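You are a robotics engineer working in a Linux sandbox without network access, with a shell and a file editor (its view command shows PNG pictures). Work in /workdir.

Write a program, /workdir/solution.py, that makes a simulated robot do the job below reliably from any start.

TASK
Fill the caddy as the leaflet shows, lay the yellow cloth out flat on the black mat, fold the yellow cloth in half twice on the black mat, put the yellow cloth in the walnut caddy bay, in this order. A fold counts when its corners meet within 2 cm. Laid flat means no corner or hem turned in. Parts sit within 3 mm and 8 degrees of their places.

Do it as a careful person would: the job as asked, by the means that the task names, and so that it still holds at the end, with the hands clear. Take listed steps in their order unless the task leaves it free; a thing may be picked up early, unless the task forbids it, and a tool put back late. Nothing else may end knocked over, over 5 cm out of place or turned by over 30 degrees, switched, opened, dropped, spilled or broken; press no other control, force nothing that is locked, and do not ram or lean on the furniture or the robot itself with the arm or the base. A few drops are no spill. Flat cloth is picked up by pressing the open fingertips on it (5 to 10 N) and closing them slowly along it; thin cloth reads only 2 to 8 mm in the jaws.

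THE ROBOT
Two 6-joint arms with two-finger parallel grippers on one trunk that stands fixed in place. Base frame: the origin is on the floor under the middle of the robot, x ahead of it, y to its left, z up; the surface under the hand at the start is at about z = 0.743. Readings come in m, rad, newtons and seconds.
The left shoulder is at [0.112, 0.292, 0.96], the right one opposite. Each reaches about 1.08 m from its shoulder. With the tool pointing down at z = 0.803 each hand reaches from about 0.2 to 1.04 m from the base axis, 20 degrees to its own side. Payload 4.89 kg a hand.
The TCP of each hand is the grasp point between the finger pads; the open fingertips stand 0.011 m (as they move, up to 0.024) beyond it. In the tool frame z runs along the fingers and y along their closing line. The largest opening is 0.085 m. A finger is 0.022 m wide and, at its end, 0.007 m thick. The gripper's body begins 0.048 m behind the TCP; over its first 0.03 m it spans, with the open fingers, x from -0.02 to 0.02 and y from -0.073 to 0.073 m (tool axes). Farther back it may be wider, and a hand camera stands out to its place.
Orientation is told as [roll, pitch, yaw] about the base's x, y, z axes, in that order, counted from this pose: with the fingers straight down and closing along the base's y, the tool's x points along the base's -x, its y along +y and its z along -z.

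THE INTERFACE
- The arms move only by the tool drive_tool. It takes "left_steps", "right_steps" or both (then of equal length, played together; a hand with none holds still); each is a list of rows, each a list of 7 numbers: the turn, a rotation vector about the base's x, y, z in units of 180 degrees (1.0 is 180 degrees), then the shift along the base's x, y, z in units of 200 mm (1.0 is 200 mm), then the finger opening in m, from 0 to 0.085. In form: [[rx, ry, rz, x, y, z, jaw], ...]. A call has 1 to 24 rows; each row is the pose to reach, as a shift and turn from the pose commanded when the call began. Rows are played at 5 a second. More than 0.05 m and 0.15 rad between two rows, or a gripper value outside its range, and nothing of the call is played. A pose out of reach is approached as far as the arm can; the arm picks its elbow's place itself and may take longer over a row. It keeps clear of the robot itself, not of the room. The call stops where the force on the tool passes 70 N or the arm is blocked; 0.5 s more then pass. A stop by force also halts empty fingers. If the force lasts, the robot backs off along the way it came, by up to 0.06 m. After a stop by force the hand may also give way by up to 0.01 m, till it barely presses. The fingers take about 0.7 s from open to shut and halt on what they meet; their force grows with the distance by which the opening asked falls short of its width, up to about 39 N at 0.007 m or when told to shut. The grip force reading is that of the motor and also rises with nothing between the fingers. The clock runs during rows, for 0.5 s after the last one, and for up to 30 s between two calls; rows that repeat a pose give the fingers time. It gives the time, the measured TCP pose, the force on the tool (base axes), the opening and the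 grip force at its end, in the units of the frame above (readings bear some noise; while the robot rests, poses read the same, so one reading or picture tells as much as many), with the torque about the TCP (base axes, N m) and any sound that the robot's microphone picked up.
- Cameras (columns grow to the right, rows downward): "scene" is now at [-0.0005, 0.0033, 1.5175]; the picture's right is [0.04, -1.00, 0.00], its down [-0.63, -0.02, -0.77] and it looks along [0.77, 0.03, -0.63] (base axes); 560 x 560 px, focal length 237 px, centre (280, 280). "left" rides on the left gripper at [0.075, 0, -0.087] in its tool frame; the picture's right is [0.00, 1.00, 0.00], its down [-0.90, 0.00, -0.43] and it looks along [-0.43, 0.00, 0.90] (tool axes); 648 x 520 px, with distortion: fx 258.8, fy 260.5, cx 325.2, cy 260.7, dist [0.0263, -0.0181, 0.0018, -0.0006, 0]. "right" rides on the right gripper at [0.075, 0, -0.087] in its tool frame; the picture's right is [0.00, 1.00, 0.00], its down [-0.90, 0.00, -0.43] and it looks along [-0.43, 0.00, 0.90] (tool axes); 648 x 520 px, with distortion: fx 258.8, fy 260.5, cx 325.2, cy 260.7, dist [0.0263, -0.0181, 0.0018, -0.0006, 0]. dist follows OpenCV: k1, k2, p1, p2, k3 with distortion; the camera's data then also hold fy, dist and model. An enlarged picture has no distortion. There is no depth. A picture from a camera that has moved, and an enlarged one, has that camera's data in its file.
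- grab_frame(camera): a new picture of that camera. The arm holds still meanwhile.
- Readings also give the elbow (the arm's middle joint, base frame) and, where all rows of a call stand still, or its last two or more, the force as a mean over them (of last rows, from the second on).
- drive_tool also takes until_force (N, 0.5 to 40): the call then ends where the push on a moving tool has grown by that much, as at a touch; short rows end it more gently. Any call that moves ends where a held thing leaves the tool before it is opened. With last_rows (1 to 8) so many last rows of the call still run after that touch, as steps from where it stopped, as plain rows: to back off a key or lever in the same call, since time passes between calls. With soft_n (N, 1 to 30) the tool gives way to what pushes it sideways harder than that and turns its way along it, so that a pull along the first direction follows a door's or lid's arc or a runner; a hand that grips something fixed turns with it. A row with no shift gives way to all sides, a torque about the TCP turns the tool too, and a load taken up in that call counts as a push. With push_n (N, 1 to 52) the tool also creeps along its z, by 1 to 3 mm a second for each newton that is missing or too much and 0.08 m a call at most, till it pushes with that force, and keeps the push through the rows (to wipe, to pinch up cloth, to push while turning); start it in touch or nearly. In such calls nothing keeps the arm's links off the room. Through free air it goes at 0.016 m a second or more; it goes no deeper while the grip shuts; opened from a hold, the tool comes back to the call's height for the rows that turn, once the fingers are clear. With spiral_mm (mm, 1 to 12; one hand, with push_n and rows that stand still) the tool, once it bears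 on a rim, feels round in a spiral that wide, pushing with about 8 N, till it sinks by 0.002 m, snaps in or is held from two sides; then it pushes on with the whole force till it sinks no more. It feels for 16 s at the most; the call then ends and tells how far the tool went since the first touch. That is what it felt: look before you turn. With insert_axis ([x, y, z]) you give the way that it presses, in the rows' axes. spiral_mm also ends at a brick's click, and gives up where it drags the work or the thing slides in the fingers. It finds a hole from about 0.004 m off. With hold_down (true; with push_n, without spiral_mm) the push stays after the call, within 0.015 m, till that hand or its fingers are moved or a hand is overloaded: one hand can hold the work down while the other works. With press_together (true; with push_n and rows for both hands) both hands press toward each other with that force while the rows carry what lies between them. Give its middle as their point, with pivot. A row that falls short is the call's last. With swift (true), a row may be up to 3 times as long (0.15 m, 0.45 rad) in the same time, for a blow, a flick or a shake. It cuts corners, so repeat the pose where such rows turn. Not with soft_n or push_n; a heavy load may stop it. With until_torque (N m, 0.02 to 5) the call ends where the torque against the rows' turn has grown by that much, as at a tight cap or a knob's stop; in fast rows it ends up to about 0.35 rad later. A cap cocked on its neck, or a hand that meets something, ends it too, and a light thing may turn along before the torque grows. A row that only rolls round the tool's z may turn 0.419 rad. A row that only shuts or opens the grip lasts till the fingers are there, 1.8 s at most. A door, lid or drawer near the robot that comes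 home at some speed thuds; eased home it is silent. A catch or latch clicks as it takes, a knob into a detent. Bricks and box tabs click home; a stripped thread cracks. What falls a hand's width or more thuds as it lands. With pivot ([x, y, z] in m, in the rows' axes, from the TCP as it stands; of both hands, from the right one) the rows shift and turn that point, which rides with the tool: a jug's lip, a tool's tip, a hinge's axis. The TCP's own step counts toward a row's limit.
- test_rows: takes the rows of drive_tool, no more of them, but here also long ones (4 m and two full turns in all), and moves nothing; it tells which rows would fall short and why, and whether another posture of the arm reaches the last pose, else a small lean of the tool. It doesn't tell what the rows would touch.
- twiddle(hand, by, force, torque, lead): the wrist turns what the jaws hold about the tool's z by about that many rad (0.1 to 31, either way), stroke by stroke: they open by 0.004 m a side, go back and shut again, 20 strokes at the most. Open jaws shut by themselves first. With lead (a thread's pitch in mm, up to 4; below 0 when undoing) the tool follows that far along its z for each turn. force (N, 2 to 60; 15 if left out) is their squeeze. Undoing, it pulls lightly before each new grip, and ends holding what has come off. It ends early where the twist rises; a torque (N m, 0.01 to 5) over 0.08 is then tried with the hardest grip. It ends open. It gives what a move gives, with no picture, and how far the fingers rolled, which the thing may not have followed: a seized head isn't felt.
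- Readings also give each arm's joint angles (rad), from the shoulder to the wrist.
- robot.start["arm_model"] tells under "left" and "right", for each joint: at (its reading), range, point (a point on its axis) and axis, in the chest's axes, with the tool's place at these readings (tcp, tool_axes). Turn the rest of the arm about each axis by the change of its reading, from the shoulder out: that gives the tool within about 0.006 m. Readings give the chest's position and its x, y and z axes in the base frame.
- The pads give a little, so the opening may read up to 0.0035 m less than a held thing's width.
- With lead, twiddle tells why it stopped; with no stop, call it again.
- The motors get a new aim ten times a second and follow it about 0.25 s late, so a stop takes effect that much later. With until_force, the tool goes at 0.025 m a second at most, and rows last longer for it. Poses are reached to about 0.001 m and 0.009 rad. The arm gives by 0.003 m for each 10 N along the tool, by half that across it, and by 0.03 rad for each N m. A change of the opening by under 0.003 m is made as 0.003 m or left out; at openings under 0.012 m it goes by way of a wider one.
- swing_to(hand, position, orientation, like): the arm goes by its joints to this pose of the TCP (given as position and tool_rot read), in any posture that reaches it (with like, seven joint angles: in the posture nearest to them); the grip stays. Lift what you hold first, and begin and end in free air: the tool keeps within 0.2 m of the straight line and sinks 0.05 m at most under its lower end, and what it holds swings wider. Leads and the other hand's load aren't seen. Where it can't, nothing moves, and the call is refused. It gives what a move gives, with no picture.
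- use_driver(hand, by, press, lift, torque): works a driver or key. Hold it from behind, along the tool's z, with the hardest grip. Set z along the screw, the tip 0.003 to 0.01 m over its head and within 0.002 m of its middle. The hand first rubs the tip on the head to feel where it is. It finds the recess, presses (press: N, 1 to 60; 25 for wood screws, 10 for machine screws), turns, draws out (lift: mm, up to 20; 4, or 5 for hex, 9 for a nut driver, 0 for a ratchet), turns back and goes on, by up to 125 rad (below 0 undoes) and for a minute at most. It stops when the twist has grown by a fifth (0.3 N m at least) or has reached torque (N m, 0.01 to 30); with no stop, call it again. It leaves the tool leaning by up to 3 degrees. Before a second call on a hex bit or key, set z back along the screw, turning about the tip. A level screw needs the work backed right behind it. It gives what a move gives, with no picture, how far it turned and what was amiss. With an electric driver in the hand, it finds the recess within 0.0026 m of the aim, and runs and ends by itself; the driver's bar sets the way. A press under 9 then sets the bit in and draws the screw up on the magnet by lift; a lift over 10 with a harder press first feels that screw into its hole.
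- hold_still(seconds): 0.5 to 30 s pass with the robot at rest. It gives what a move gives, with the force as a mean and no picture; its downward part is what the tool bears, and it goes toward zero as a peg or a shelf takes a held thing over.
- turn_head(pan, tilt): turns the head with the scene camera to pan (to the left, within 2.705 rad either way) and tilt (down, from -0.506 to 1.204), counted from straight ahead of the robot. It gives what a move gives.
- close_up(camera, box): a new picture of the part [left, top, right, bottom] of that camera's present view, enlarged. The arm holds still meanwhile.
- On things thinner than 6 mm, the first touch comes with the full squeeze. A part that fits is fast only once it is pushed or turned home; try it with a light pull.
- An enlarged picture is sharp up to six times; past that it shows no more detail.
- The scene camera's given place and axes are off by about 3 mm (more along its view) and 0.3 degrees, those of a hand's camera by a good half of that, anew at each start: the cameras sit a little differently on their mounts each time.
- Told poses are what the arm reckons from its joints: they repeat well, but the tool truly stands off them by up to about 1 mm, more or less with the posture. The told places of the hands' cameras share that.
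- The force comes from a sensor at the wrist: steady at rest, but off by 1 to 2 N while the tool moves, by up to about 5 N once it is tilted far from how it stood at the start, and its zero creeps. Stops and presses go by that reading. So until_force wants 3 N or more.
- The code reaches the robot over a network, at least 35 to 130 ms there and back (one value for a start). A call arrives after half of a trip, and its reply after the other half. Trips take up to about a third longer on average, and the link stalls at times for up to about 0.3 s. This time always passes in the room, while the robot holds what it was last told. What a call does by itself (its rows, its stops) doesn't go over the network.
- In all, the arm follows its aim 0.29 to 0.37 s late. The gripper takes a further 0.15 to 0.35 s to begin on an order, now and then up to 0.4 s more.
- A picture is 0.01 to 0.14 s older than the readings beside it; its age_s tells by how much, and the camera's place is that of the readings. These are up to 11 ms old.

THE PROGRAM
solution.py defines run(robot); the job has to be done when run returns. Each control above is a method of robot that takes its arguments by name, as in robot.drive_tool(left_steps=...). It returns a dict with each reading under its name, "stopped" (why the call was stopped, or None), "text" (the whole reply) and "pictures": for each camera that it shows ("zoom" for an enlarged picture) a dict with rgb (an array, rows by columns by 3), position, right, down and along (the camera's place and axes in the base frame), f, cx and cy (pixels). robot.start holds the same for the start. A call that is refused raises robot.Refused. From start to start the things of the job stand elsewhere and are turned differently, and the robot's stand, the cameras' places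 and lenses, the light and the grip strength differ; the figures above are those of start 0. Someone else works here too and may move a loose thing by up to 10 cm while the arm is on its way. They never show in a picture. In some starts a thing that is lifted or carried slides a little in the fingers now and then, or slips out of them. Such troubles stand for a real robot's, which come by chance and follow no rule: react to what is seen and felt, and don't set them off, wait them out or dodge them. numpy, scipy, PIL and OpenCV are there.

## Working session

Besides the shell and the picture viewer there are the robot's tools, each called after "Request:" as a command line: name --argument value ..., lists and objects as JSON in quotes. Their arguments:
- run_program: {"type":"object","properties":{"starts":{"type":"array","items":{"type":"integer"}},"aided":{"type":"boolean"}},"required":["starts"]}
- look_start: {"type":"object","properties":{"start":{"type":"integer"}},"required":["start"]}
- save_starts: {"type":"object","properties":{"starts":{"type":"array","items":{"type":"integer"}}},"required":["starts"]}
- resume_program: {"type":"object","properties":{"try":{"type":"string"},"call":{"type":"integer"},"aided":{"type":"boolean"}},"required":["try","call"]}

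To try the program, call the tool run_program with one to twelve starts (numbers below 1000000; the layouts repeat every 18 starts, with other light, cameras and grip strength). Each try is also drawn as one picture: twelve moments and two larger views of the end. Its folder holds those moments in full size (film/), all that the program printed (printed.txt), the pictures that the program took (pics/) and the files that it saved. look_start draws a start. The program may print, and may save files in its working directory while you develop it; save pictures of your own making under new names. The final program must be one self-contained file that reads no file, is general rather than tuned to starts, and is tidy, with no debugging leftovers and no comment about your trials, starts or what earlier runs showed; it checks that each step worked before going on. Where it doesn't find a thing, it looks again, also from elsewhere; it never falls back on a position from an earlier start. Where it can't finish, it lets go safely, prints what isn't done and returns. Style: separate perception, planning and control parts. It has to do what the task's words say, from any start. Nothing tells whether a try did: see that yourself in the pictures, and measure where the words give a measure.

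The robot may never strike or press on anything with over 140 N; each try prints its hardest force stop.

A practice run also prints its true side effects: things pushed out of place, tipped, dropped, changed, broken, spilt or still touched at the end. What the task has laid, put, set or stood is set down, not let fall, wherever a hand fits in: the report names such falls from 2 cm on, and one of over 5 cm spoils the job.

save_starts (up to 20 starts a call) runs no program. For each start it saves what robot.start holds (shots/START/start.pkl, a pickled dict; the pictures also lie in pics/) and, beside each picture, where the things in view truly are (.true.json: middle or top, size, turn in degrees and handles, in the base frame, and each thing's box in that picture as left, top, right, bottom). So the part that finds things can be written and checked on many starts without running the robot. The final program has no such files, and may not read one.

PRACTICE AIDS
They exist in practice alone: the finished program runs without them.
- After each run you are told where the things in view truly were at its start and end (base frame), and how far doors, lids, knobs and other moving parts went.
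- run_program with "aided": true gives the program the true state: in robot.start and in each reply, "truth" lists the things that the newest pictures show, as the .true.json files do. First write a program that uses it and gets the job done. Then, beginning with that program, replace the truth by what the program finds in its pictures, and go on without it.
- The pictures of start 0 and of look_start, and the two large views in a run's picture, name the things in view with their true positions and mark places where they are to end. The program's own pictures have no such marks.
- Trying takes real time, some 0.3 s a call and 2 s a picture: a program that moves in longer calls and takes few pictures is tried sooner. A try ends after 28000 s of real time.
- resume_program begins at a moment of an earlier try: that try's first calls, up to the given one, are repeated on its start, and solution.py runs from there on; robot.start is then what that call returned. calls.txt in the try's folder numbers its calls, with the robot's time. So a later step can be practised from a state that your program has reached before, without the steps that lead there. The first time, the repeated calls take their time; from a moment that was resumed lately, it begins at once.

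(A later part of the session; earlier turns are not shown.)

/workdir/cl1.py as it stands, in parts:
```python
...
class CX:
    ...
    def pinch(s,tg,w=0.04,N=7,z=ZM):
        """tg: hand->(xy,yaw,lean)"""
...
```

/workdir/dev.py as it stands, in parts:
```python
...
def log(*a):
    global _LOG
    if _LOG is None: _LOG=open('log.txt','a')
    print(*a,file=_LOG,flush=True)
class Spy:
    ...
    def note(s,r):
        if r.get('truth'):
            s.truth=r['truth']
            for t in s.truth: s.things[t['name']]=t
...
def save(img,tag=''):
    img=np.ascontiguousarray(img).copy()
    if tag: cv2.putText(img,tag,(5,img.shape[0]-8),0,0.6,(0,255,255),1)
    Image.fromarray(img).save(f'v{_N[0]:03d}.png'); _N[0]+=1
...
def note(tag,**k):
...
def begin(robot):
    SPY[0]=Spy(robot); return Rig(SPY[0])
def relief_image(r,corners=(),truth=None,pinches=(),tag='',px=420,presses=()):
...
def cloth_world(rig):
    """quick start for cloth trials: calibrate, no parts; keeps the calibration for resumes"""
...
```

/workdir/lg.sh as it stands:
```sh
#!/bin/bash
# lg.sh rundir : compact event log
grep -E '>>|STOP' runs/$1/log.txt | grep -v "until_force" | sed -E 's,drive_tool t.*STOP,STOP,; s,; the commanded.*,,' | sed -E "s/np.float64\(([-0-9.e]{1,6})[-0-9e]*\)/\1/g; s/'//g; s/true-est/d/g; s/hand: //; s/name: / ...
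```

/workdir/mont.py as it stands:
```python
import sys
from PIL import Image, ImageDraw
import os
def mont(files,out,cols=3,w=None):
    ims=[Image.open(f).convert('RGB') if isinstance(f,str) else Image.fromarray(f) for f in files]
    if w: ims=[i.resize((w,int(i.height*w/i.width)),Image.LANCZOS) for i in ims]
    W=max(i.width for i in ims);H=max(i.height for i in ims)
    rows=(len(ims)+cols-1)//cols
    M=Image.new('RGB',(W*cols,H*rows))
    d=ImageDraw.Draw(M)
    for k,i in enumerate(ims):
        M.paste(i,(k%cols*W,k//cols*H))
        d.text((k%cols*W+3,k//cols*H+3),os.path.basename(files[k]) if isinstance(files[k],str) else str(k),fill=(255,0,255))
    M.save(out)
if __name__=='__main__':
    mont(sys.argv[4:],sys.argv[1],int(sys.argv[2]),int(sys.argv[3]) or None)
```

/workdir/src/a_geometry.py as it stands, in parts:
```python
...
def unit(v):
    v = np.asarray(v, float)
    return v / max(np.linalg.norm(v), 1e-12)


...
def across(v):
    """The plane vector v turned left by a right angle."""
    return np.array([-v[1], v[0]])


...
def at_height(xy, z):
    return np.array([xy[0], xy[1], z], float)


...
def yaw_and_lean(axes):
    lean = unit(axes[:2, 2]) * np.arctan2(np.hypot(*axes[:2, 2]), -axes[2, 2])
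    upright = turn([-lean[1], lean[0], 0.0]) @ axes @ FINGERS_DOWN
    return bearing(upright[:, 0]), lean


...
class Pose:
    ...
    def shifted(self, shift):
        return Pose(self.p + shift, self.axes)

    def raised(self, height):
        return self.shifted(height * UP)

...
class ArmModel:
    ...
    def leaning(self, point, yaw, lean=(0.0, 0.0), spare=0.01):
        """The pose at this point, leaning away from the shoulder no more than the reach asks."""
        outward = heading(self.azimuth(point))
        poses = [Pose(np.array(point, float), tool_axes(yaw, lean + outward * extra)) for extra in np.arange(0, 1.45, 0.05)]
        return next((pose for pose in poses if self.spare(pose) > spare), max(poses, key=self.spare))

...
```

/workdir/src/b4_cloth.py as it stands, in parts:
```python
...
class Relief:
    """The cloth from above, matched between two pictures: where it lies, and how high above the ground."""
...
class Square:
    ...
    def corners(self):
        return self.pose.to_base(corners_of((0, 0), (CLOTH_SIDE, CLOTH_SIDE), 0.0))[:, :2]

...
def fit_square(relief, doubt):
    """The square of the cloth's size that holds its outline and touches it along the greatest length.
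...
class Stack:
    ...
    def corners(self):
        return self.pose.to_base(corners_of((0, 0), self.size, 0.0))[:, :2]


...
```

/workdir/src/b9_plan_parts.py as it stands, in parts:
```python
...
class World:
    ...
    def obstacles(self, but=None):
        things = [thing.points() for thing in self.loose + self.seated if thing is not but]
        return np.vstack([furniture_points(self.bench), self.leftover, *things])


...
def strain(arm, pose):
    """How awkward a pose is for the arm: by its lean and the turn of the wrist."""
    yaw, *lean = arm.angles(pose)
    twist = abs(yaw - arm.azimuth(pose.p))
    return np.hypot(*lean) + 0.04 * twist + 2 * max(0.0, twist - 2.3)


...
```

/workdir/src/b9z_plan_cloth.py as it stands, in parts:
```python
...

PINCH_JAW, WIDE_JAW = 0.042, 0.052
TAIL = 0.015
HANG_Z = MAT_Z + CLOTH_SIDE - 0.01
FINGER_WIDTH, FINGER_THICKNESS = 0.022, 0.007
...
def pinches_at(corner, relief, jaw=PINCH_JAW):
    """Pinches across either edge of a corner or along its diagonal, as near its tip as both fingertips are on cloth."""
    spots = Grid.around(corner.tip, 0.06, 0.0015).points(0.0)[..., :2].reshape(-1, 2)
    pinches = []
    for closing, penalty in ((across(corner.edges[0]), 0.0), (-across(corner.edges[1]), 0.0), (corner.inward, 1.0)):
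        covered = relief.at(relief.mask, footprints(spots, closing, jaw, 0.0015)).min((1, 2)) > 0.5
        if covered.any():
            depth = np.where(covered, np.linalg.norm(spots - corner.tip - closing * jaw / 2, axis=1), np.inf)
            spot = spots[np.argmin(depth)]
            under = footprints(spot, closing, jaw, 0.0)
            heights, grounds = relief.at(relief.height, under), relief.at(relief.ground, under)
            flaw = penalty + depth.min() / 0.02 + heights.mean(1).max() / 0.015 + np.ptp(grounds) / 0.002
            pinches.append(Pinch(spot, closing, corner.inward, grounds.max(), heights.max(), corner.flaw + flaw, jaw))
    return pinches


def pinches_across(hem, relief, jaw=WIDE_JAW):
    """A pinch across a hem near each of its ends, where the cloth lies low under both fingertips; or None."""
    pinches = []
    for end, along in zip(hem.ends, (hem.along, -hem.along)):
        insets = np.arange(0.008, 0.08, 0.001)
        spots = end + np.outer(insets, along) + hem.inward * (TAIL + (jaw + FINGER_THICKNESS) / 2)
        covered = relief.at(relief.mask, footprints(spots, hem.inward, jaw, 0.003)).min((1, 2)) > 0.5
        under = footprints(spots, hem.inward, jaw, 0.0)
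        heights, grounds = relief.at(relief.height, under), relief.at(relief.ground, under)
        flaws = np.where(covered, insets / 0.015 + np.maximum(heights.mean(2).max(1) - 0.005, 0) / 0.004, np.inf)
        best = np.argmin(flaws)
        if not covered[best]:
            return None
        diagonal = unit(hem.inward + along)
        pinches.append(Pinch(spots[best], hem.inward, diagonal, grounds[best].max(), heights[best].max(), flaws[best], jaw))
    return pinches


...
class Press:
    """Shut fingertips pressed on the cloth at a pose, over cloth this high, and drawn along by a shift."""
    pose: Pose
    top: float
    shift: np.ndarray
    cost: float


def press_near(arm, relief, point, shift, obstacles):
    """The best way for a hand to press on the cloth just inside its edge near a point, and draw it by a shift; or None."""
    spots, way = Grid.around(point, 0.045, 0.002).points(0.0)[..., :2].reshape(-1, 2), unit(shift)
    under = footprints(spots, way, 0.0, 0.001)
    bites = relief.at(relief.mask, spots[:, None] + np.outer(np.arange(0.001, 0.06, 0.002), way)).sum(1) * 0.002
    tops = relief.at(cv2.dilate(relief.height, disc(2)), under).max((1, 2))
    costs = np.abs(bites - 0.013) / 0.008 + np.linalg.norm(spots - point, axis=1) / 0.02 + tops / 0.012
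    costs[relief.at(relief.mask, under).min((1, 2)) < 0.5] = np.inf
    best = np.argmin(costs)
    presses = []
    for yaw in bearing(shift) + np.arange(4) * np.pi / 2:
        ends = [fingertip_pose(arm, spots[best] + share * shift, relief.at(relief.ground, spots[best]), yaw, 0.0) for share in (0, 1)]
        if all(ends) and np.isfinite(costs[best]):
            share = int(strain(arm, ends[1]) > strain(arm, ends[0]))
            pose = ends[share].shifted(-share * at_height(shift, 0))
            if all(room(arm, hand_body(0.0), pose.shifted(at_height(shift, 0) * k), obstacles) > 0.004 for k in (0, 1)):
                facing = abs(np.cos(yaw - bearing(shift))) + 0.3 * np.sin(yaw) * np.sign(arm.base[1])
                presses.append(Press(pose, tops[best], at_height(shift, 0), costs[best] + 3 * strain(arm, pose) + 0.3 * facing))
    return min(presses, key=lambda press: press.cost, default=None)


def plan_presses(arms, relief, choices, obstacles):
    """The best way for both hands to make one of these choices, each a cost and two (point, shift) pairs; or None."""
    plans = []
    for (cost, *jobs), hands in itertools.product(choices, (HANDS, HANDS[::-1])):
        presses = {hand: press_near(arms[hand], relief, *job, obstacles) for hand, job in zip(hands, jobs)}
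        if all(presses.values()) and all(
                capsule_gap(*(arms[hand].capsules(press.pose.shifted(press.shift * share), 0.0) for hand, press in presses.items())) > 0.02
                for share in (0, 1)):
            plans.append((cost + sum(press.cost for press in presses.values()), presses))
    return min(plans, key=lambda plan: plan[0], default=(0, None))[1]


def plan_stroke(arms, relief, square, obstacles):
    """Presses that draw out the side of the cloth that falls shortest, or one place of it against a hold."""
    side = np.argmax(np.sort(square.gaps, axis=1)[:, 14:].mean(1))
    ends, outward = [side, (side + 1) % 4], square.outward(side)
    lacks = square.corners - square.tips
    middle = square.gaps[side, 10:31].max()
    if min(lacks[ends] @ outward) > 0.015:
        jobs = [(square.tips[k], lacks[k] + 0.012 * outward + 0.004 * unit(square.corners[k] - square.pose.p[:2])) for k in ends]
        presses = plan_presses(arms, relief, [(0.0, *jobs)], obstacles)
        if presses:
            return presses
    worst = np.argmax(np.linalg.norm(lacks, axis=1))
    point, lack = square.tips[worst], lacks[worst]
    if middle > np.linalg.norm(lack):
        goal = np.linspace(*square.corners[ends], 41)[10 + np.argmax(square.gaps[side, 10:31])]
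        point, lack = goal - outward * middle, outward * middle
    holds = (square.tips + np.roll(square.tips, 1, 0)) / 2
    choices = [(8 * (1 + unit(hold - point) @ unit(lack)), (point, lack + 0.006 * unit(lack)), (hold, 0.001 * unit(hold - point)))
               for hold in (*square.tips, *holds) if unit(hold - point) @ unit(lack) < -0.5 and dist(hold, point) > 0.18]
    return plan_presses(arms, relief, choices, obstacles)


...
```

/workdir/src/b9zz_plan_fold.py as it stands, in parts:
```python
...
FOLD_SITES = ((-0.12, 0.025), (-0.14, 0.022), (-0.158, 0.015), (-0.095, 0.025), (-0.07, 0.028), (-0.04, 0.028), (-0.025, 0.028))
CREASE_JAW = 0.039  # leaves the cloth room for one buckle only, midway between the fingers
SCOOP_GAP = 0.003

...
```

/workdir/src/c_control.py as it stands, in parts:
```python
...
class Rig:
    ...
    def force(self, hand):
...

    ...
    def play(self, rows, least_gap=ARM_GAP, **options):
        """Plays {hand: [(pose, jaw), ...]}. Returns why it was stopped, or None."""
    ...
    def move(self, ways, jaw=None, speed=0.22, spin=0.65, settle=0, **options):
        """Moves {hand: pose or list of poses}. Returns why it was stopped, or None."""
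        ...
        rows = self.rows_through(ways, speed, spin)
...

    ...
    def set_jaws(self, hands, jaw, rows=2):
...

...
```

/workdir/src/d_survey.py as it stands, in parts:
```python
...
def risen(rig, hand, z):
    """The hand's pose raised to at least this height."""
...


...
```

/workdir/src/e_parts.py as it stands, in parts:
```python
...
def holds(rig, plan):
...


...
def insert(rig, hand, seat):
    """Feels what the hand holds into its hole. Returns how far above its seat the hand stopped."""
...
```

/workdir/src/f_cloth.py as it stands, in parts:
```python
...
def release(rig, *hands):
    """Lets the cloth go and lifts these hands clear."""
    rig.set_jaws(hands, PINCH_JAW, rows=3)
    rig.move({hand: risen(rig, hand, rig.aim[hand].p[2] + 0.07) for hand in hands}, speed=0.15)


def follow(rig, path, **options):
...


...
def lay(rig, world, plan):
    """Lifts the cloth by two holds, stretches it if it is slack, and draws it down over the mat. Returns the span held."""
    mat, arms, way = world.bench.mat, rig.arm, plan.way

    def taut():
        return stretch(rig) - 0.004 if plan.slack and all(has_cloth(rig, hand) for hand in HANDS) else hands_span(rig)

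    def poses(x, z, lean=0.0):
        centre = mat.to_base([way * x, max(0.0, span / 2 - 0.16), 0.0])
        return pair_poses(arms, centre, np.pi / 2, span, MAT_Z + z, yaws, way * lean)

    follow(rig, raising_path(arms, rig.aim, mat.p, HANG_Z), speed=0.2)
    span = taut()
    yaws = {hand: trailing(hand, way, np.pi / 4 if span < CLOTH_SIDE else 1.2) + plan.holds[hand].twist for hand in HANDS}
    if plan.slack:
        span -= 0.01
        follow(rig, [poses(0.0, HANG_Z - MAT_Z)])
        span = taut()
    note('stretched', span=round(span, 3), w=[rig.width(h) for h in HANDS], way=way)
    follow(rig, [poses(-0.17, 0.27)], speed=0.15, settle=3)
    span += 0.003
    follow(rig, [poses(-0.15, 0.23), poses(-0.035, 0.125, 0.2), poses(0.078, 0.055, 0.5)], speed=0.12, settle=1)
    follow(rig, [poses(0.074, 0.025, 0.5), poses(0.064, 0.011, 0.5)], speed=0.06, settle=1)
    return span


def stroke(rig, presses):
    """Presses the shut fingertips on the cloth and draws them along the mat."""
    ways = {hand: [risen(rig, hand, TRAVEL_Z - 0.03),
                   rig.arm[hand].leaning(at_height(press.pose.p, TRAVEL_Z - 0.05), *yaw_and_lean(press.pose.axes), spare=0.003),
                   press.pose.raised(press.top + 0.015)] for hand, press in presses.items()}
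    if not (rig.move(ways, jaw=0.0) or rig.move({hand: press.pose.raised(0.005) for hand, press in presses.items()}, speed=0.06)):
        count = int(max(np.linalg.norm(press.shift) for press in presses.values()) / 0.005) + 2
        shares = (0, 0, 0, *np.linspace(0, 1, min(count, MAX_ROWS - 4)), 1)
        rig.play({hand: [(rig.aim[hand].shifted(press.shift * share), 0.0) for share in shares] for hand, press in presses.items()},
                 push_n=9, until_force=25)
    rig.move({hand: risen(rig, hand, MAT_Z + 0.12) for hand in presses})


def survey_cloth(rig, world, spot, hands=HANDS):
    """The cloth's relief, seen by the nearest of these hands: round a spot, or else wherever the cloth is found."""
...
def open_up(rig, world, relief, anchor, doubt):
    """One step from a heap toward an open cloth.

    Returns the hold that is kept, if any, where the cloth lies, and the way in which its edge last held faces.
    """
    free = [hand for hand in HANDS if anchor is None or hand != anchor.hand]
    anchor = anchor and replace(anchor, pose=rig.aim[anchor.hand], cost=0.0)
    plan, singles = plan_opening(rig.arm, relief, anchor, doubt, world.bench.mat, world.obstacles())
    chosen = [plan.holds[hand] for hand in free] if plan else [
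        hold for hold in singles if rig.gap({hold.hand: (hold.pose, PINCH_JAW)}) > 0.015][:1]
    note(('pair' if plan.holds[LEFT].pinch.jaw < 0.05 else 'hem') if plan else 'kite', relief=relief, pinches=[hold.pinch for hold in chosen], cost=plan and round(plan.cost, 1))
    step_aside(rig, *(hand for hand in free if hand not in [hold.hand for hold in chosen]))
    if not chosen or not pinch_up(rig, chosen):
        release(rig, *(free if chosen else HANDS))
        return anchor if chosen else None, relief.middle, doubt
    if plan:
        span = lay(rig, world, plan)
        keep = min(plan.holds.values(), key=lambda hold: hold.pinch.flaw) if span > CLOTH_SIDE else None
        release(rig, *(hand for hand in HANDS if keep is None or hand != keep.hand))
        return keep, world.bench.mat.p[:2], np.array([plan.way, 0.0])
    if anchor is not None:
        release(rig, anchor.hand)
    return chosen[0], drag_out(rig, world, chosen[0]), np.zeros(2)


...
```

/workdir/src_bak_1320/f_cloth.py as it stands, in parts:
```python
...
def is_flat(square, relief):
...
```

```bash
cd /workdir; cp -r src src_bak_1520; python3 - <<'E'
import re
p='src/b9z_plan_cloth.py'; s=open(p).read()
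s=s.replace('''PINCH_JAW, WIDE_JAW = 0.042, 0.052
TAIL = 0.015
''','''PINCH_JAW = 0.042
CREASE_JAW = 0.039  # leaves the cloth room for one buckle only, midway between the fingers
HEM_JAW, HEM_DEPTH = 0.039, 0.0445
''')
s=s.replace('def pinches_across(hem, relief, jaw=WIDE_JAW):','def pinches_across(hem, relief):')
s=s.replace('''    pinches = []
    for end, along in zip(hem.ends''','''    pinches, jaw = [], HEM_JAW
    for end, along in zip(hem.ends''')
s=s.replace("hem.inward * (TAIL + (jaw + FINGER_THICKNESS) / 2)","hem.inward * HEM_DEPTH")
s=s.replace('''    """Shut fingertips pressed on the cloth at a pose, over cloth this high, and drawn along by a shift."""
    pose: Pose
    top: float
    shift: np.ndarray
    cost: float
''','''    """Shut fingertips pressed on the cloth at a pose, over cloth this high, and drawn along by a shift.

    The part of the shift that tautens the cloth comes first.
    """
    pose: Pose
    top: float
    shift: np.ndarray
    tautening: np.ndarray
    cost: float
''')
s=s.replace("def press_near(arm, relief, point, shift, obstacles):","def press_near(arm, relief, obstacles, point, shift, tautening=(0.0, 0.0)):")
s=s.replace('''                presses.append(Press(pose, tops[best], at_height(shift, 0), costs[best] + 3 * strain(arm, pose) + 0.3 * facing))''',
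'''                cost = costs[best] + 3 * strain(arm, pose) + 0.3 * facing
                presses.append(Press(pose, tops[best], at_height(shift, 0), at_height(tautening, 0), cost))''')
s=s.replace("press_near(arms[hand], relief, *job, obstacles)","press_near(arms[hand], relief, obstacles, *job)")
s=s.replace('''        jobs = [(square.tips[k], lacks[k] + 0.012 * outward + 0.004 * unit(square.corners[k] - square.pose.p[:2])) for k in ends]
''','''        jobs = []
        for k, sideways in zip(ends, (-across(outward), across(outward))):
            tautening = sideways * (max(0.0, lacks[k] @ sideways) + V['div'])
            shift = outward * (lacks[k] @ outward + 0.012) + tautening + V['div2'] * sideways
            jobs.append((square.tips[k] - V['inset'] * sideways, shift, tautening))
''')
open(p,'w').write(s)
p='src/b9zz_plan_fold.py'; s=open(p).read()
s=s.replace("CREASE_JAW = 0.039  # leaves the cloth room for one buckle only, midway between the fingers\n","")
open(p,'w').write(s)
p='src/f_cloth.py'; s=open(p).read()
s=s.replace('''    rig.set_jaws(hands, PINCH_JAW, rows=3)
    rig.move({hand: risen(rig, hand, rig.aim[hand].p[2] + 0.07) for hand in hands}, speed=0.15)
''','''    rig.set_jaws(hands, 0.03, rows=3)
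    backed = {hand: rig.aim[hand].shifted(-0.035 * rig.aim[hand].axes[:, 2]) for hand in hands}
    rig.move({hand: [pose, rig.arm[hand].leaning(pose.raised(0.04).p, *yaw_and_lean(pose.axes), spare=0.003)]
              for hand, pose in backed.items()}, speed=0.15)
''')
s=s.replace('''    follow(rig, [poses(-0.15, 0.23), poses(-0.035, 0.125, 0.2), poses(0.078, 0.055, 0.5)], speed=0.12, settle=1)
    follow(rig, [poses(0.074, 0.025, 0.5), poses(0.064, 0.011, 0.5)], speed=0.06, settle=1)
''','''    follow(rig, [poses(-0.15, 0.23), poses(-0.035, 0.125, 0.4 * V['lean']), poses(*V['path'][0], V['lean'])], speed=0.12, settle=1)
    follow(rig, [poses(*xz, V['lean']) for xz in V['path'][1:]], speed=0.06, settle=1)
''')
a=s.index("        count = int(max(np.linalg.norm(press.shift)"); b=s.index("    rig.move({hand: risen(rig, hand, MAT_Z + 0.12) for hand in presses})")
s=s[:a]+'''        count = min(int(max(np.linalg.norm(press.shift) for press in presses.values()) / 0.005) + 2, MAX_ROWS - 7)
        offsets = {hand: [*np.outer((0, 0, 0, 0.5, 1), press.tautening), *np.linspace(press.tautening, press.shift, count), press.shift]
                   for hand, press in presses.items()}
        if V['mode'] == 'push':
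            why = rig.play({hand: [(rig.aim[hand].shifted(offset), 0.0) for offset in path] for hand, path in offsets.items()},
                           push_n=V['N'], until_force=30)
        else:
            rig.play({hand: [(rig.aim[hand], 0.0)] * 5 for hand in presses}, push_n=V['N'])
            why = rig.play({hand: [(rig.aim[hand].shifted(offset), 0.0) for offset in path[3:]] for hand, path in offsets.items()},
                           until_force=30)
        note('stroked', why=why and why[:30], F=[rig.force(hand).round().tolist() for hand in presses])
'''+s[b:]
s=s.replace("note(('pair' if plan.holds[LEFT].pinch.jaw < 0.05 else 'hem')","note(('pair' if plan.holds[LEFT].pinch.jaw == PINCH_JAW else 'hem')")
open(p,'w').write(s)
E
cat > solution.py <<'E'
import sys; sys.path.insert(0,'/workdir')
import dev, os, fcntl
from dev import *
BASE=dict(jaw=0.039,depth=0.0445,lean=0.5,path=[(0.078,0.055),(0.074,0.028),(0.06,0.011)],div=0.004,div2=0.003,inset=0.024,mode='push',N=7)
VARIANTS=[{}, dict(depth=0.059,path=[(0.062,0.065),(0.058,0.042),(0.036,0.011)]), dict(lean=0.0,mode='pos')]
def run(robot):
    n=int(os.path.basename(os.getcwd())[:3])
    V=dev.V=dict(BASE,**VARIANTS[n%len(VARIANTS)]); dev.HEM_JAW,dev.HEM_DEPTH=V['jaw'],V['depth']
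    g=begin(robot); w=cloth_world(g); mat=w.bench.mat; ob=w.obstacles(); log('>> variant',V,time.strftime('%X'))
    r=survey_cloth(g,w,mat.p[:2]); out=[]
    for trial in range(3):
        _,_,doubt=open_up(g,w,r,None,np.array([-1.0,0]) if trial==0 or flat else doubt)
        for k in range(3):
            r=survey_cloth(g,w,mat.p[:2]); sq=fit_square(r,doubt); flat=is_flat(sq,r)
            pr=None if flat or k==2 else plan_stroke(g.arm,r,sq,ob)
            note('flat' if flat else 'stroke' if pr else 'left',relief=r,gaps=[int(x*1000) for x in sq.gaps.max(1)],presses=pr)
            if not pr: break
            stroke(g,pr)
        out.append((k,flat))
    log('>> done',out,time.strftime('%X')); print(out)
E
python3 -c "import dev"; head -3 runs/064_start0/log.txt | cut -c1-200
```

```text
#1 drive_tool real 1.0 t=349.3 {} | left n=4 [0.7103, -0.0062, 1.1075] [-0.131, -0.002, -1.567] w=0.0851 g=0.1 F=[-0.1, 0.2, 0.5]
#2 close_up real 0.7 t=None {'camera': 'left', 'box': [157, 1, 508, 283]}
#3 drive_tool real 1.1 t=351.2 {} | left n=5 [0.6148, -0.0062, 1.1076] [0.131, -0.003, -1.565] w=0.0851 g=0.1 F=[0.4, -0.6, -0.1]
```

Request:
resume_program --try "051_start0" --call 150 --aided true

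```text
start 0: the program ran to its end; ended at 540 s after 82 calls; force stops 0; side effects: none; picture: runs/066_start0/film.png
truly, at the start (base frame, m): table oil bottle middle [0.774, 0.377, 0.784], turned -178.0 degrees; wood soap bottle middle [0.806, 0.225, 0.78], turned -103.0 degrees; touch up pen middle [0.813, 0.435, 0.792], turned -90.0 degrees; cork block middle [0.894, 0.285, 0.763], turned 140.0 degrees; wax tin middle [0.736, 0.256, 0.758], turned 47.0 degrees; wax applicator middle [0.879, 0.463, 0.765], turned 92.0 degrees; filler stick middle [0.839, 0.501, 0.766], turned -176.0 degrees; filler stick middle [0.669, 0.337, 0.766], turned -126.0 degrees; filler stick middle [0.958, 0.379, 0.766], turned -73.0 degrees; yellow cloth middle [0.576, 0.372, 0.762], its own corners [[0.529, 0.411, 0.741], [0.563, 0.317, 0.741], [0.535, 0.358, 0.789], [0.609, 0.491, 0.741]], 20% lying open; black mat top [0.662, 0.015, 0.743], turned -90.0 degrees; walnut caddy bay top [0.601, -0.305, 0.746], turned -90.0 degrees; pen holder middle [0.747, 0.435, 0.752], turned -90.0 degrees; walnut caddy middle [0.657, -0.305, 0.757], turned -90.0 degrees
truly, at the end (base frame, m): table oil bottle middle [0.774, 0.377, 0.784], turned -178.0 degrees; wood soap bottle middle [0.806, 0.225, 0.78], turned -103.0 degrees; touch up pen middle [0.813, 0.435, 0.792], turned -90.0 degrees; cork block middle [0.894, 0.285, 0.763], turned 140.0 degrees; wax tin middle [0.736, 0.256, 0.758], turned 47.0 degrees; wax applicator middle [0.879, 0.463, 0.765], turned 92.0 degrees; filler stick middle [0.839, 0.501, 0.766], turned -176.0 degrees; filler stick middle [0.669, 0.337, 0.766], turned -126.0 degrees; filler stick middle [0.958, 0.379, 0.766], turned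 -73.0 degrees; yellow cloth middle [0.667, 0.012, 0.744], its own corners [[0.811, 0.162, 0.744], [0.519, 0.16, 0.744], [0.521, -0.136, 0.75], [0.817, -0.136, 0.744]], 99% lying open; black mat top [0.662, 0.015, 0.743], turned -90.0 degrees; walnut caddy bay top [0.601, -0.305, 0.746], turned -90.0 degrees; walnut caddy middle [0.657, -0.305, 0.757], turned -90.0 degrees
[(1, np.True_), (1, np.True_), (1, np.True_)]
```

Request:
resume_program --try "051_start0" --call 150 --aided true

```text
start 0: the program ran to its end; ended at 537 s after 80 calls; force stops 0; side effects: none; picture: runs/067_start0/film.png
truly, at the start (base frame, m): table oil bottle middle [0.774, 0.377, 0.784], turned -178.0 degrees; wood soap bottle middle [0.806, 0.225, 0.78], turned -103.0 degrees; touch up pen middle [0.813, 0.435, 0.792], turned -90.0 degrees; cork block middle [0.894, 0.285, 0.763], turned 140.0 degrees; wax tin middle [0.736, 0.256, 0.758], turned 47.0 degrees; wax applicator middle [0.879, 0.463, 0.765], turned 92.0 degrees; filler stick middle [0.839, 0.501, 0.766], turned -176.0 degrees; filler stick middle [0.669, 0.337, 0.766], turned -126.0 degrees; filler stick middle [0.958, 0.379, 0.766], turned -73.0 degrees; yellow cloth middle [0.576, 0.372, 0.762], its own corners [[0.529, 0.411, 0.741], [0.563, 0.317, 0.741], [0.535, 0.358, 0.789], [0.609, 0.491, 0.741]], 20% lying open; black mat top [0.662, 0.015, 0.743], turned -90.0 degrees; walnut caddy bay top [0.601, -0.305, 0.746], turned -90.0 degrees; pen holder middle [0.747, 0.435, 0.752], turned -90.0 degrees; walnut caddy middle [0.657, -0.305, 0.757], turned -90.0 degrees
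truly, at the end (base frame, m): table oil bottle middle [0.774, 0.377, 0.784], turned -178.0 degrees; wood soap bottle middle [0.806, 0.225, 0.78], turned -103.0 degrees; touch up pen middle [0.813, 0.435, 0.792], turned -90.0 degrees; cork block middle [0.894, 0.285, 0.763], turned 140.0 degrees; wax tin middle [0.736, 0.256, 0.758], turned 47.0 degrees; wax applicator middle [0.879, 0.463, 0.765], turned 92.0 degrees; filler stick middle [0.839, 0.501, 0.766], turned -176.0 degrees; filler stick middle [0.669, 0.337, 0.766], turned -126.0 degrees; filler stick middle [0.958, 0.379, 0.766], turned -73.0 degrees; yellow cloth middle [0.666, 0.015, 0.744], its own corners [[0.81, -0.137, 0.744], [0.815, 0.161, 0.744], [0.521, 0.162, 0.747], [0.517, -0.131, 0.744]], 100% lying open; black mat top [0.662, 0.015, 0.743], turned -90.0 degrees; walnut caddy bay top [0.601, -0.305, 0.746], turned -90.0 degrees; walnut caddy middle [0.657, -0.305, 0.757], turned -90.0 degrees
[(1, np.True_), (1, np.True_), (1, np.True_)]
```

Request:
resume_program --try "051_start0" --call 150 --aided true

```text
start 0: the program ran to its end; ended at 560 s after 93 calls; force stops 0; side effects: none; picture: runs/068_start0/film.png
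truly, at the start (base frame, m): table oil bottle middle [0.774, 0.377, 0.784], turned -178.0 degrees; wood soap bottle middle [0.806, 0.225, 0.78], turned -103.0 degrees; touch up pen middle [0.813, 0.435, 0.792], turned -90.0 degrees; cork block middle [0.894, 0.285, 0.763], turned 140.0 degrees; wax tin middle [0.736, 0.256, 0.758], turned 47.0 degrees; wax applicator middle [0.879, 0.463, 0.765], turned 92.0 degrees; filler stick middle [0.839, 0.501, 0.766], turned -176.0 degrees; filler stick middle [0.669, 0.337, 0.766], turned -126.0 degrees; filler stick middle [0.958, 0.379, 0.766], turned -73.0 degrees; yellow cloth middle [0.576, 0.372, 0.762], its own corners [[0.529, 0.411, 0.741], [0.563, 0.317, 0.741], [0.535, 0.358, 0.789], [0.609, 0.491, 0.741]], 20% lying open; black mat top [0.662, 0.015, 0.743], turned -90.0 degrees; walnut caddy bay top [0.601, -0.305, 0.746], turned -90.0 degrees; pen holder middle [0.747, 0.435, 0.752], turned -90.0 degrees; walnut caddy middle [0.657, -0.305, 0.757], turned -90.0 degrees
truly, at the end (base frame, m): table oil bottle middle [0.774, 0.377, 0.784], turned -178.0 degrees; wood soap bottle middle [0.806, 0.225, 0.78], turned -103.0 degrees; touch up pen middle [0.813, 0.435, 0.792], turned -90.0 degrees; cork block middle [0.894, 0.285, 0.763], turned 140.0 degrees; wax tin middle [0.736, 0.256, 0.758], turned 47.0 degrees; wax applicator middle [0.879, 0.463, 0.765], turned 92.0 degrees; filler stick middle [0.839, 0.501, 0.766], turned -176.0 degrees; filler stick middle [0.669, 0.337, 0.766], turned -126.0 degrees; filler stick middle [0.958, 0.379, 0.766], turned -73.0 degrees; yellow cloth middle [0.673, 0.022, 0.745], its own corners [[0.814, -0.135, 0.744], [0.769, 0.13, 0.744], [0.541, 0.178, 0.75],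 [0.518, -0.112, 0.744]], 94% lying open; black mat top [0.662, 0.015, 0.743], turned -90.0 degrees; walnut caddy bay top [0.601, -0.305, 0.746], turned -90.0 degrees; walnut caddy middle [0.657, -0.305, 0.757], turned -90.0 degrees
[(1, np.True_), (1, np.True_), (2, False)]
```

```bash
cd /workdir; for r in 066 067 068; do ./lg.sh ${r}_start0 150 | grep -v stretched | sed 's/pinches.*//; s/variant.*path.*\]//'; done; python3 mont.py pics/m.png 6 250 runs/066_start0/v00{1,2,4,5,7,8}.png runs/067_start0/v00{1,2,4,5,7,8}.png runs/068_start0/v00{1,2,4,7,8,9}.png
```

```text
, div: 0.004, div2: 0.003, inset: 0.024, mode: pus
0 hem 1.03 [] {cost: 2.2} @ 4
pinch {w: [(left, 0.0019, 2.8, 0.9), (right, 0.0019, 3.7, 1.0)]}
1 stroke 0.82 [] {gaps: [57, 60, 60, 2]} @ 19
stroked {why: None, F: [[-5.0, 2.0, 7.0], [-5.0, -1.0, 8.0]]}
2 flat 1.03 [] {gaps: [3, 4, 4, 1]} @ 28
3 hem 1.03 [] {cost: 3.9} @ 28
pinch {w: [(left, 0.0019, 2.8, 0.9), (right, 0.0019, 3.7, 1.1)]}
4 stroke 0.82 [] {gaps: [55, 2, 57, 57]} @ 44
stroked {why: None, F: [[4.0, -2.0, 6.0], [4.0, 1.0, 9.0]]}
5 flat 1.03 [] {gaps: [4, 1, 4, 3]} @ 53
6 hem 1.03 [] {cost: 3.8} @ 53
pinch {w: [(left, 0.0019, 2.7, 1.1), (right, 0.0019, 3.9, 0.9)]}
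7 stroke 0.83 [] {gaps: [55, 59, 59, 1]} @ 69
stroked {why: None, F: [[-5.0, 2.0, 8.0], [-3.0, -2.0, 6.0]]}
8 flat 1.03 [] {gaps: [3, 4, 2, 2]} @ 78
done [(1, np.True_), (1, np.True_), (1, np.True_)] 15:20:56
, div: 0.004, div2: 0.003, inset: 0.024, mode: pus
0 hem 1.03 [] {cost: 2.1} @ 4
pinch {w: [(left, 0.0019, 2.8, 0.9), (right, 0.0019, 3.7, 1.0)]}
1 stroke 0.76 [] {gaps: [86, 86, 70, 1]} @ 19
stroked {why: None, F: [[-5.0, 1.0, 8.0], [-5.0, -0.0, 8.0]]}
2 flat 1.01 [] {gaps: [4, 7, 7, 2]} @ 28
3 hem 1.01 [] {cost: 3.8} @ 28
pinch {w: [(left, 0.0015, 2.5, 1.3), (right, 0.0019, 3.5, 0.9)]}
4 stroke 0.76 [] {gaps: [68, 85, 85, 4]} @ 43
stroked {why: None, F: [[-4.0, 2.0, 7.0], [-4.0, -2.0, 7.0]]}
5 flat 1.03 [] {gaps: [3, 2, 4, 2]} @ 52
6 hem 1.03 [] {cost: 2.8} @ 52
pinch {w: [(left, 0.0019, 2.8, 0.9), (right, 0.0019, 3.8, 1.3)]}
7 stroke 0.76 [] {gaps: [68, 76, 75, 3]} @ 67
stroked {why: None, F: [[-4.0, 2.0, 8.0], [-6.0, -1.0, 10.0]]}
8 flat 1.02 [] {gaps: [3, 1, 3, 3]} @ 76
done [(1, np.True_), (1, np.True_), (1, np.True_)] 15:26:08
, div: 0.004, div2: 0.003, inset: 0.024, mode: pos
0 hem 1.03 [] {cost: 2.1} @ 4
pinch {w: [(left, 0.0019, 2.7, 0.9), (right, 0.0019, 3.7, 1.0)]}
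1 stroke 0.81 [] {gaps: [64, 64, 58, 1]} @ 19
stroked {why: None, F: [[-2.0, 1.0, 4.0], [-5.0, -2.0, 7.0]]}
2 flat 1.03 [] {gaps: [3, 3, 2, 2]} @ 29
3 hem 1.03 [] {cost: 3.4} @ 29
pinch {w: [(left, 0.0019, 2.7, 0.8), (right, 0.0015, 3.7, 1.0)]}
4 stroke 0.81 [] {gaps: [61, 2, 59, 61]} @ 44
stroked {why: None, F: [[3.0, -1.0, 5.0], [4.0, 2.0, 7.0]]}
5 flat 1.03 [] {gaps: [3, 2, 3, 4]} @ 54
6 hem 1.03 [] {cost: 2.6} @ 54
pinch {w: [(left, 0.0019, 2.7, 1.0), (right, 0.0019, 3.6, 1.1)]}
7 stroke 0.81 [] {gaps: [54, 78, 78, 4]} @ 69
stroked {why: None, F: [[-4.0, 0.0, 7.0], [-2.0, -0.0, 3.0]]}
8 stroke 0.96 [] {gaps: [3, 37, 37, 4]} @ 79
stroked {why: None, F: [[-6.0, 1.0, 8.0], [2.0, -1.0, 6.0]]}
9 left 0.96 [] {gaps: [2, 35, 35, 2]} @ 89
done [(1, np.True_), (1, np.True_), (2, False)] 15:31:39
```

View /workdir/pics/m.png

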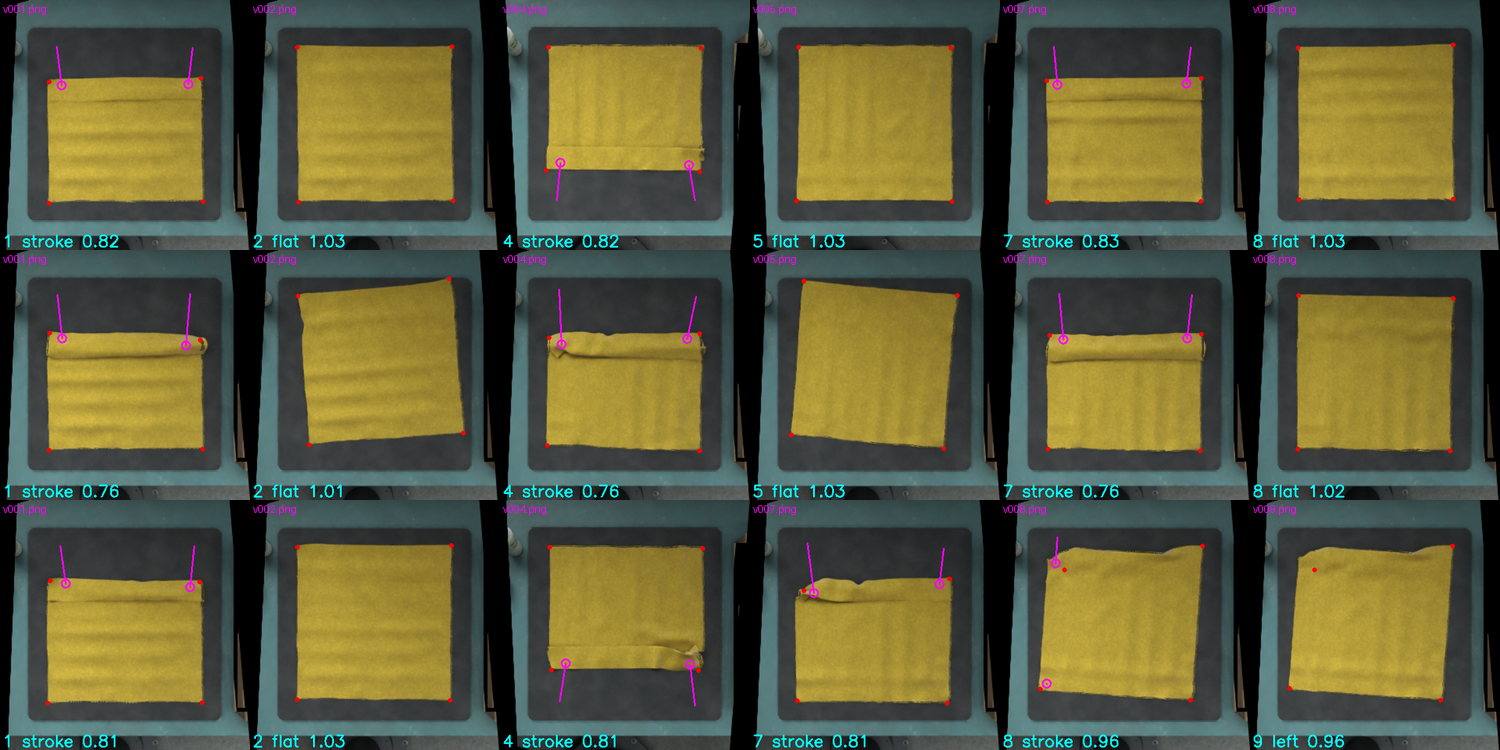

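```bash
cd /workdir; sed -n 1,28p src/g_fold.py; ./lg.sh 065_start5 300 | tail -14; ls runs/065_start5/*.png | tail -8; ls runs/065_start5/*folded*; cat src/d_survey.py
```

```text
# =============================================================================
# The job, last stage: folding the cloth twice and putting it in the bay
# =============================================================================

def run_script(rig, steps):
    """Plays steps one after the other. Returns whether none was stopped and the cloth stayed in the hands."""
    for step in steps:
        stopped = rig.perform(step)
        if stopped or not all(has_cloth(rig, hand) for hand in step.holding):
            note('script', step=[s is step for s in steps].index(True), stopped=stopped, w=[rig.width(h) for h in HANDS])
            return False
    return True


def open_corners(rig, pattern, frame):
    """The two open corners of the halved cloth; None unless both layers end there."""
    view = rig.zoom("scene", frame.to_base(corners_of((0.08, 0.0), (0.2, 0.36), MAT_Z)))
    outer = np.array([corner_near(view, frame, expected, 0.005) for expected in HALVED])
    tops = [pattern.corner_near(view, frame, expected, 0.003) for expected in HALVED]
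    note('halved', picture=view, outer=(outer * 1000).round().tolist(), tops=[t is not None and (t * 1000).round().tolist() for t in tops],
         true=[(frame.to_local(c)[:2] * 1000).round().tolist() for c in SPY[0].things.get('yellow cloth', {}).get('own_corners', [])])
    together = all(top is not None and dist(top, corner) < 0.012 for top, corner in zip(tops, outer))
    return outer if together and np.all(np.abs(outer - HALVED) < (0.008, 0.012)) else None


def fold_once(rig, holds, pattern, frame):
pinch {w: [(left, 0.0024, 3.4, 0.0), (right, 0.002, 2.5, 0.0)]}
match {score: 0.71}
match {score: 0.51}
halved {outer: [[134.0, 148.0], [133.0, -151.0]], tops: [[132.0, 148.0], [125.0, -150.0]], true: [[134.0, -151.0], [135.0, 146.0], [131.0, 146.0], [132.0, -147.0]], @: 270}
corner {at: array([135., 141.]), true: [[126.0, 50.0], [136.0, 139.0], [132.0, 137.0], [124.0, 51.0]]} @ 286
match {score: 0.43}
match {score: 0.37}
stack {tops: [[76.0, 62.0], [75.0, 62.0]], outer: array([76., 75.]), h: 0.006, true: [[72.0, 66.0], [78.0, 68.0], [74.0, 66.0], [68.0, 75.0]]}
18 folded 0.26 [] {stack: (array([151., 150.]), 0.99, 0.013)} spread 12: 11,162,7 17,164,2 13,162,3 7,171,8 @ 295
plough {w: 0.0028}
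match {score: 0.18}
match {score: 0.2}
stack {tops: [], outer: array([75., 76.]), h: 0.008, true: [[57.0, 55.0], [75.0, 69.0], [72.0, 68.0], [65.0, 75.0]]}
19 folded 0.25 [] {stack: (array([148., 152.]), 0.98, inf)} spread 23: -4,-266,9 14,-252,6 11,-253,6 4,-246,12 @ 305
runs/065_start5/v013.png
runs/065_start5/v014.png
runs/065_start5/v015.png
runs/065_start5/v016.png
runs/065_start5/v017.png
runs/065_start5/v018.png
runs/065_start5/v019.png
runs/065_start5/v020.png
runs/065_start5/n018_folded.pkl
runs/065_start5/n019_folded.pkl


# =============================================================================
# The job, first stage: finding the fixed things and calibrating the cameras
# =============================================================================

TRAVEL_Z = 0.92


class Unfinished(Exception):
    """A step could not be done."""


@dataclass
class Bench:
    """The level poses of the things that stay where they are."""
    mat: Pose
    caddy: Pose
    leaflet: Pose


def rest_pose(hand):
    """A pose beside the work, out of the scene camera's way."""
    return Pose(np.array([0.48, 0.5 * OUTWARD[hand], 1.06]), tool_axes())


def risen(rig, hand, z):
    """The hand's pose raised to at least this height."""
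    here = rig.aim[hand]
    return rig.arm[hand].leaning(at_height(here.p, max(here.p[2], z)), *yaw_and_lean(here.axes), spare=0.003)


def step_aside(rig, *hands):
    hands = [hand for hand in hands if dist(rig.aim[hand].p, rest_pose(hand).p) > 0.01]
    if hands:
        rig.move({hand: [risen(rig, hand, TRAVEL_Z), rest_pose(hand)] for hand in hands}, speed=0.24)


def balance_on_mat(view, mat):
    """The gains that make the mat grey in this picture."""
    pixels = view.project(mat.to_base(Grid.around((0, 0), MAT_SIDE / 2 - 0.02, 0.01).points(MAT_Z)))
    return grey_gain(sample(view.rgb.astype(np.float32), pixels[view.shows(pixels)]))


def find_bench(rig):
    """Finds mat, caddy and leaflet with the scene camera, turning the head if one of them is not seen."""
    pan, tilt = rig.reading["head pan, tilt"]
    for glance in (None, (0.0, 0.8), (0.3, 0.7), (-0.3, 0.7), (0.0, 1.0), (pan, tilt)):
        if glance:
            rig.turn_head(*glance)
        view = rig.zoom("scene", corners_of((0.8, 0.0), (0.9, 1.0), TABLE_Z))
        mat = find_mat(view)
        if mat is None:
            continue
        view.gain = rig.gains["scene"] = balance_on_mat(view, mat)
        caddy, leaflet = find_caddy(view), find_leaflet(view, mat)
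        if caddy is not None and leaflet is not None:
            return Bench(mat, caddy, leaflet)
    raise Unfinished("the mat, the caddy or the leaflet was not found")


def calibrate(rig, bench):
    """Looks at the caddy's holes and the mat's edges from all round, and fits the cameras' mounts to that."""
    holes = bench.caddy.to_base([0.06, 0.0, CADDY_Z + 0.11])
    corner = bench.mat.to_base([-0.06, 0.06, MAT_Z + 0.25])
    whole_caddy = bench.caddy.to_base(corners_of((0, 0), CADDY_SIZE, CADDY_Z))
    whole_mat = bench.mat.to_base(corners_of((0, 0), (MAT_SIDE, MAT_SIDE), MAT_Z))
    scene = rig.zoom("scene", np.vstack([whole_caddy, whole_mat]), margin=6)
    views = {"mat": [scene], "caddy": [scene]}
    for yaw in (-2.2, -0.9, 0.0, 0.9, 2.2):
        rig.move({RIGHT: rig.arm[RIGHT].leaning(holes, yaw), LEFT: rig.arm[LEFT].leaning(corner, yaw - 0.4)}, settle=2)
        views["caddy"].append(rig.zoom(RIGHT, whole_caddy, margin=10))
        views["mat"].append(rig.zoom(LEFT, whole_mat, margin=10))
    rig.move({RIGHT: rig.arm[RIGHT].leaning(bench.mat.to_base([-0.04, -0.1, MAT_Z + 0.28]), 0.0),
              LEFT: rest_pose(LEFT)}, settle=2)
    both = rig.zoom(RIGHT, np.vstack([whole_caddy, whole_mat]))
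    sightings = [(view, "mat", *mat_outline(bench.mat, view.pose.p)) for view in views["mat"] + [both]]
    sightings += [(view, "caddy", *caddy_outline(HOLES)) for view in views["caddy"] + [both]]
    poses, rig.errors, shares = adjust(sightings, *first_fit(sightings, {"mat": bench.mat, "caddy": bench.caddy}))
    bench.mat, bench.caddy = poses["mat"], poses["caddy"]
    rig.gains[LEFT] = balance_on_mat(views["mat"][3], bench.mat)
    rig.gains[RIGHT] = balance_on_mat(both, bench.mat)
    return shares


def set_up(rig):
    """Finds the fixed things, with the cameras calibrated on them."""
    for _ in range(3):
        step_aside(rig, *HANDS)
        rig.errors = {}
        bench = find_bench(rig)
        shares = calibrate(rig, bench)
        note('calibrated', shares=np.round(shares, 2))
        if np.median(shares) > 0.8:
            step_aside(rig, *HANDS)
            behind = bench.mat.to_base(corners_of((0.3, -0.03), (0.4, 0.8), TABLE_Z))
            bench.leaflet = find_leaflet(rig.zoom("scene", behind), bench.mat) or bench.leaflet
            note('bench', mat=bench.mat.p, caddy=bench.caddy.p, leaflet=bench.leaflet.p, yaw=np.degrees(bearing(bench.leaflet.axes[:, 0])))
            return bench
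    raise Unfinished("the cameras could not be calibrated on the mat and the caddy")
```

```bash
cd /workdir; cat > t_v.py <<'E'
from dev import *
import sys
ims=[]
for f in sys.argv[1:]:
    views,c,h,b,cl=pickle.load(open(f,'rb')); r=Relief(views,b,c,h)
    a,hh=relief_image(r,(),cl,(),'',px=450); ims+=[a,hh]
Image.fromarray(np.hstack(ims)).save('pics/m.png')
E
python3 t_v.py runs/065_start5/n018_folded.pkl runs/065_start5/n019_folded.pkl
```

```text
(no output)
```

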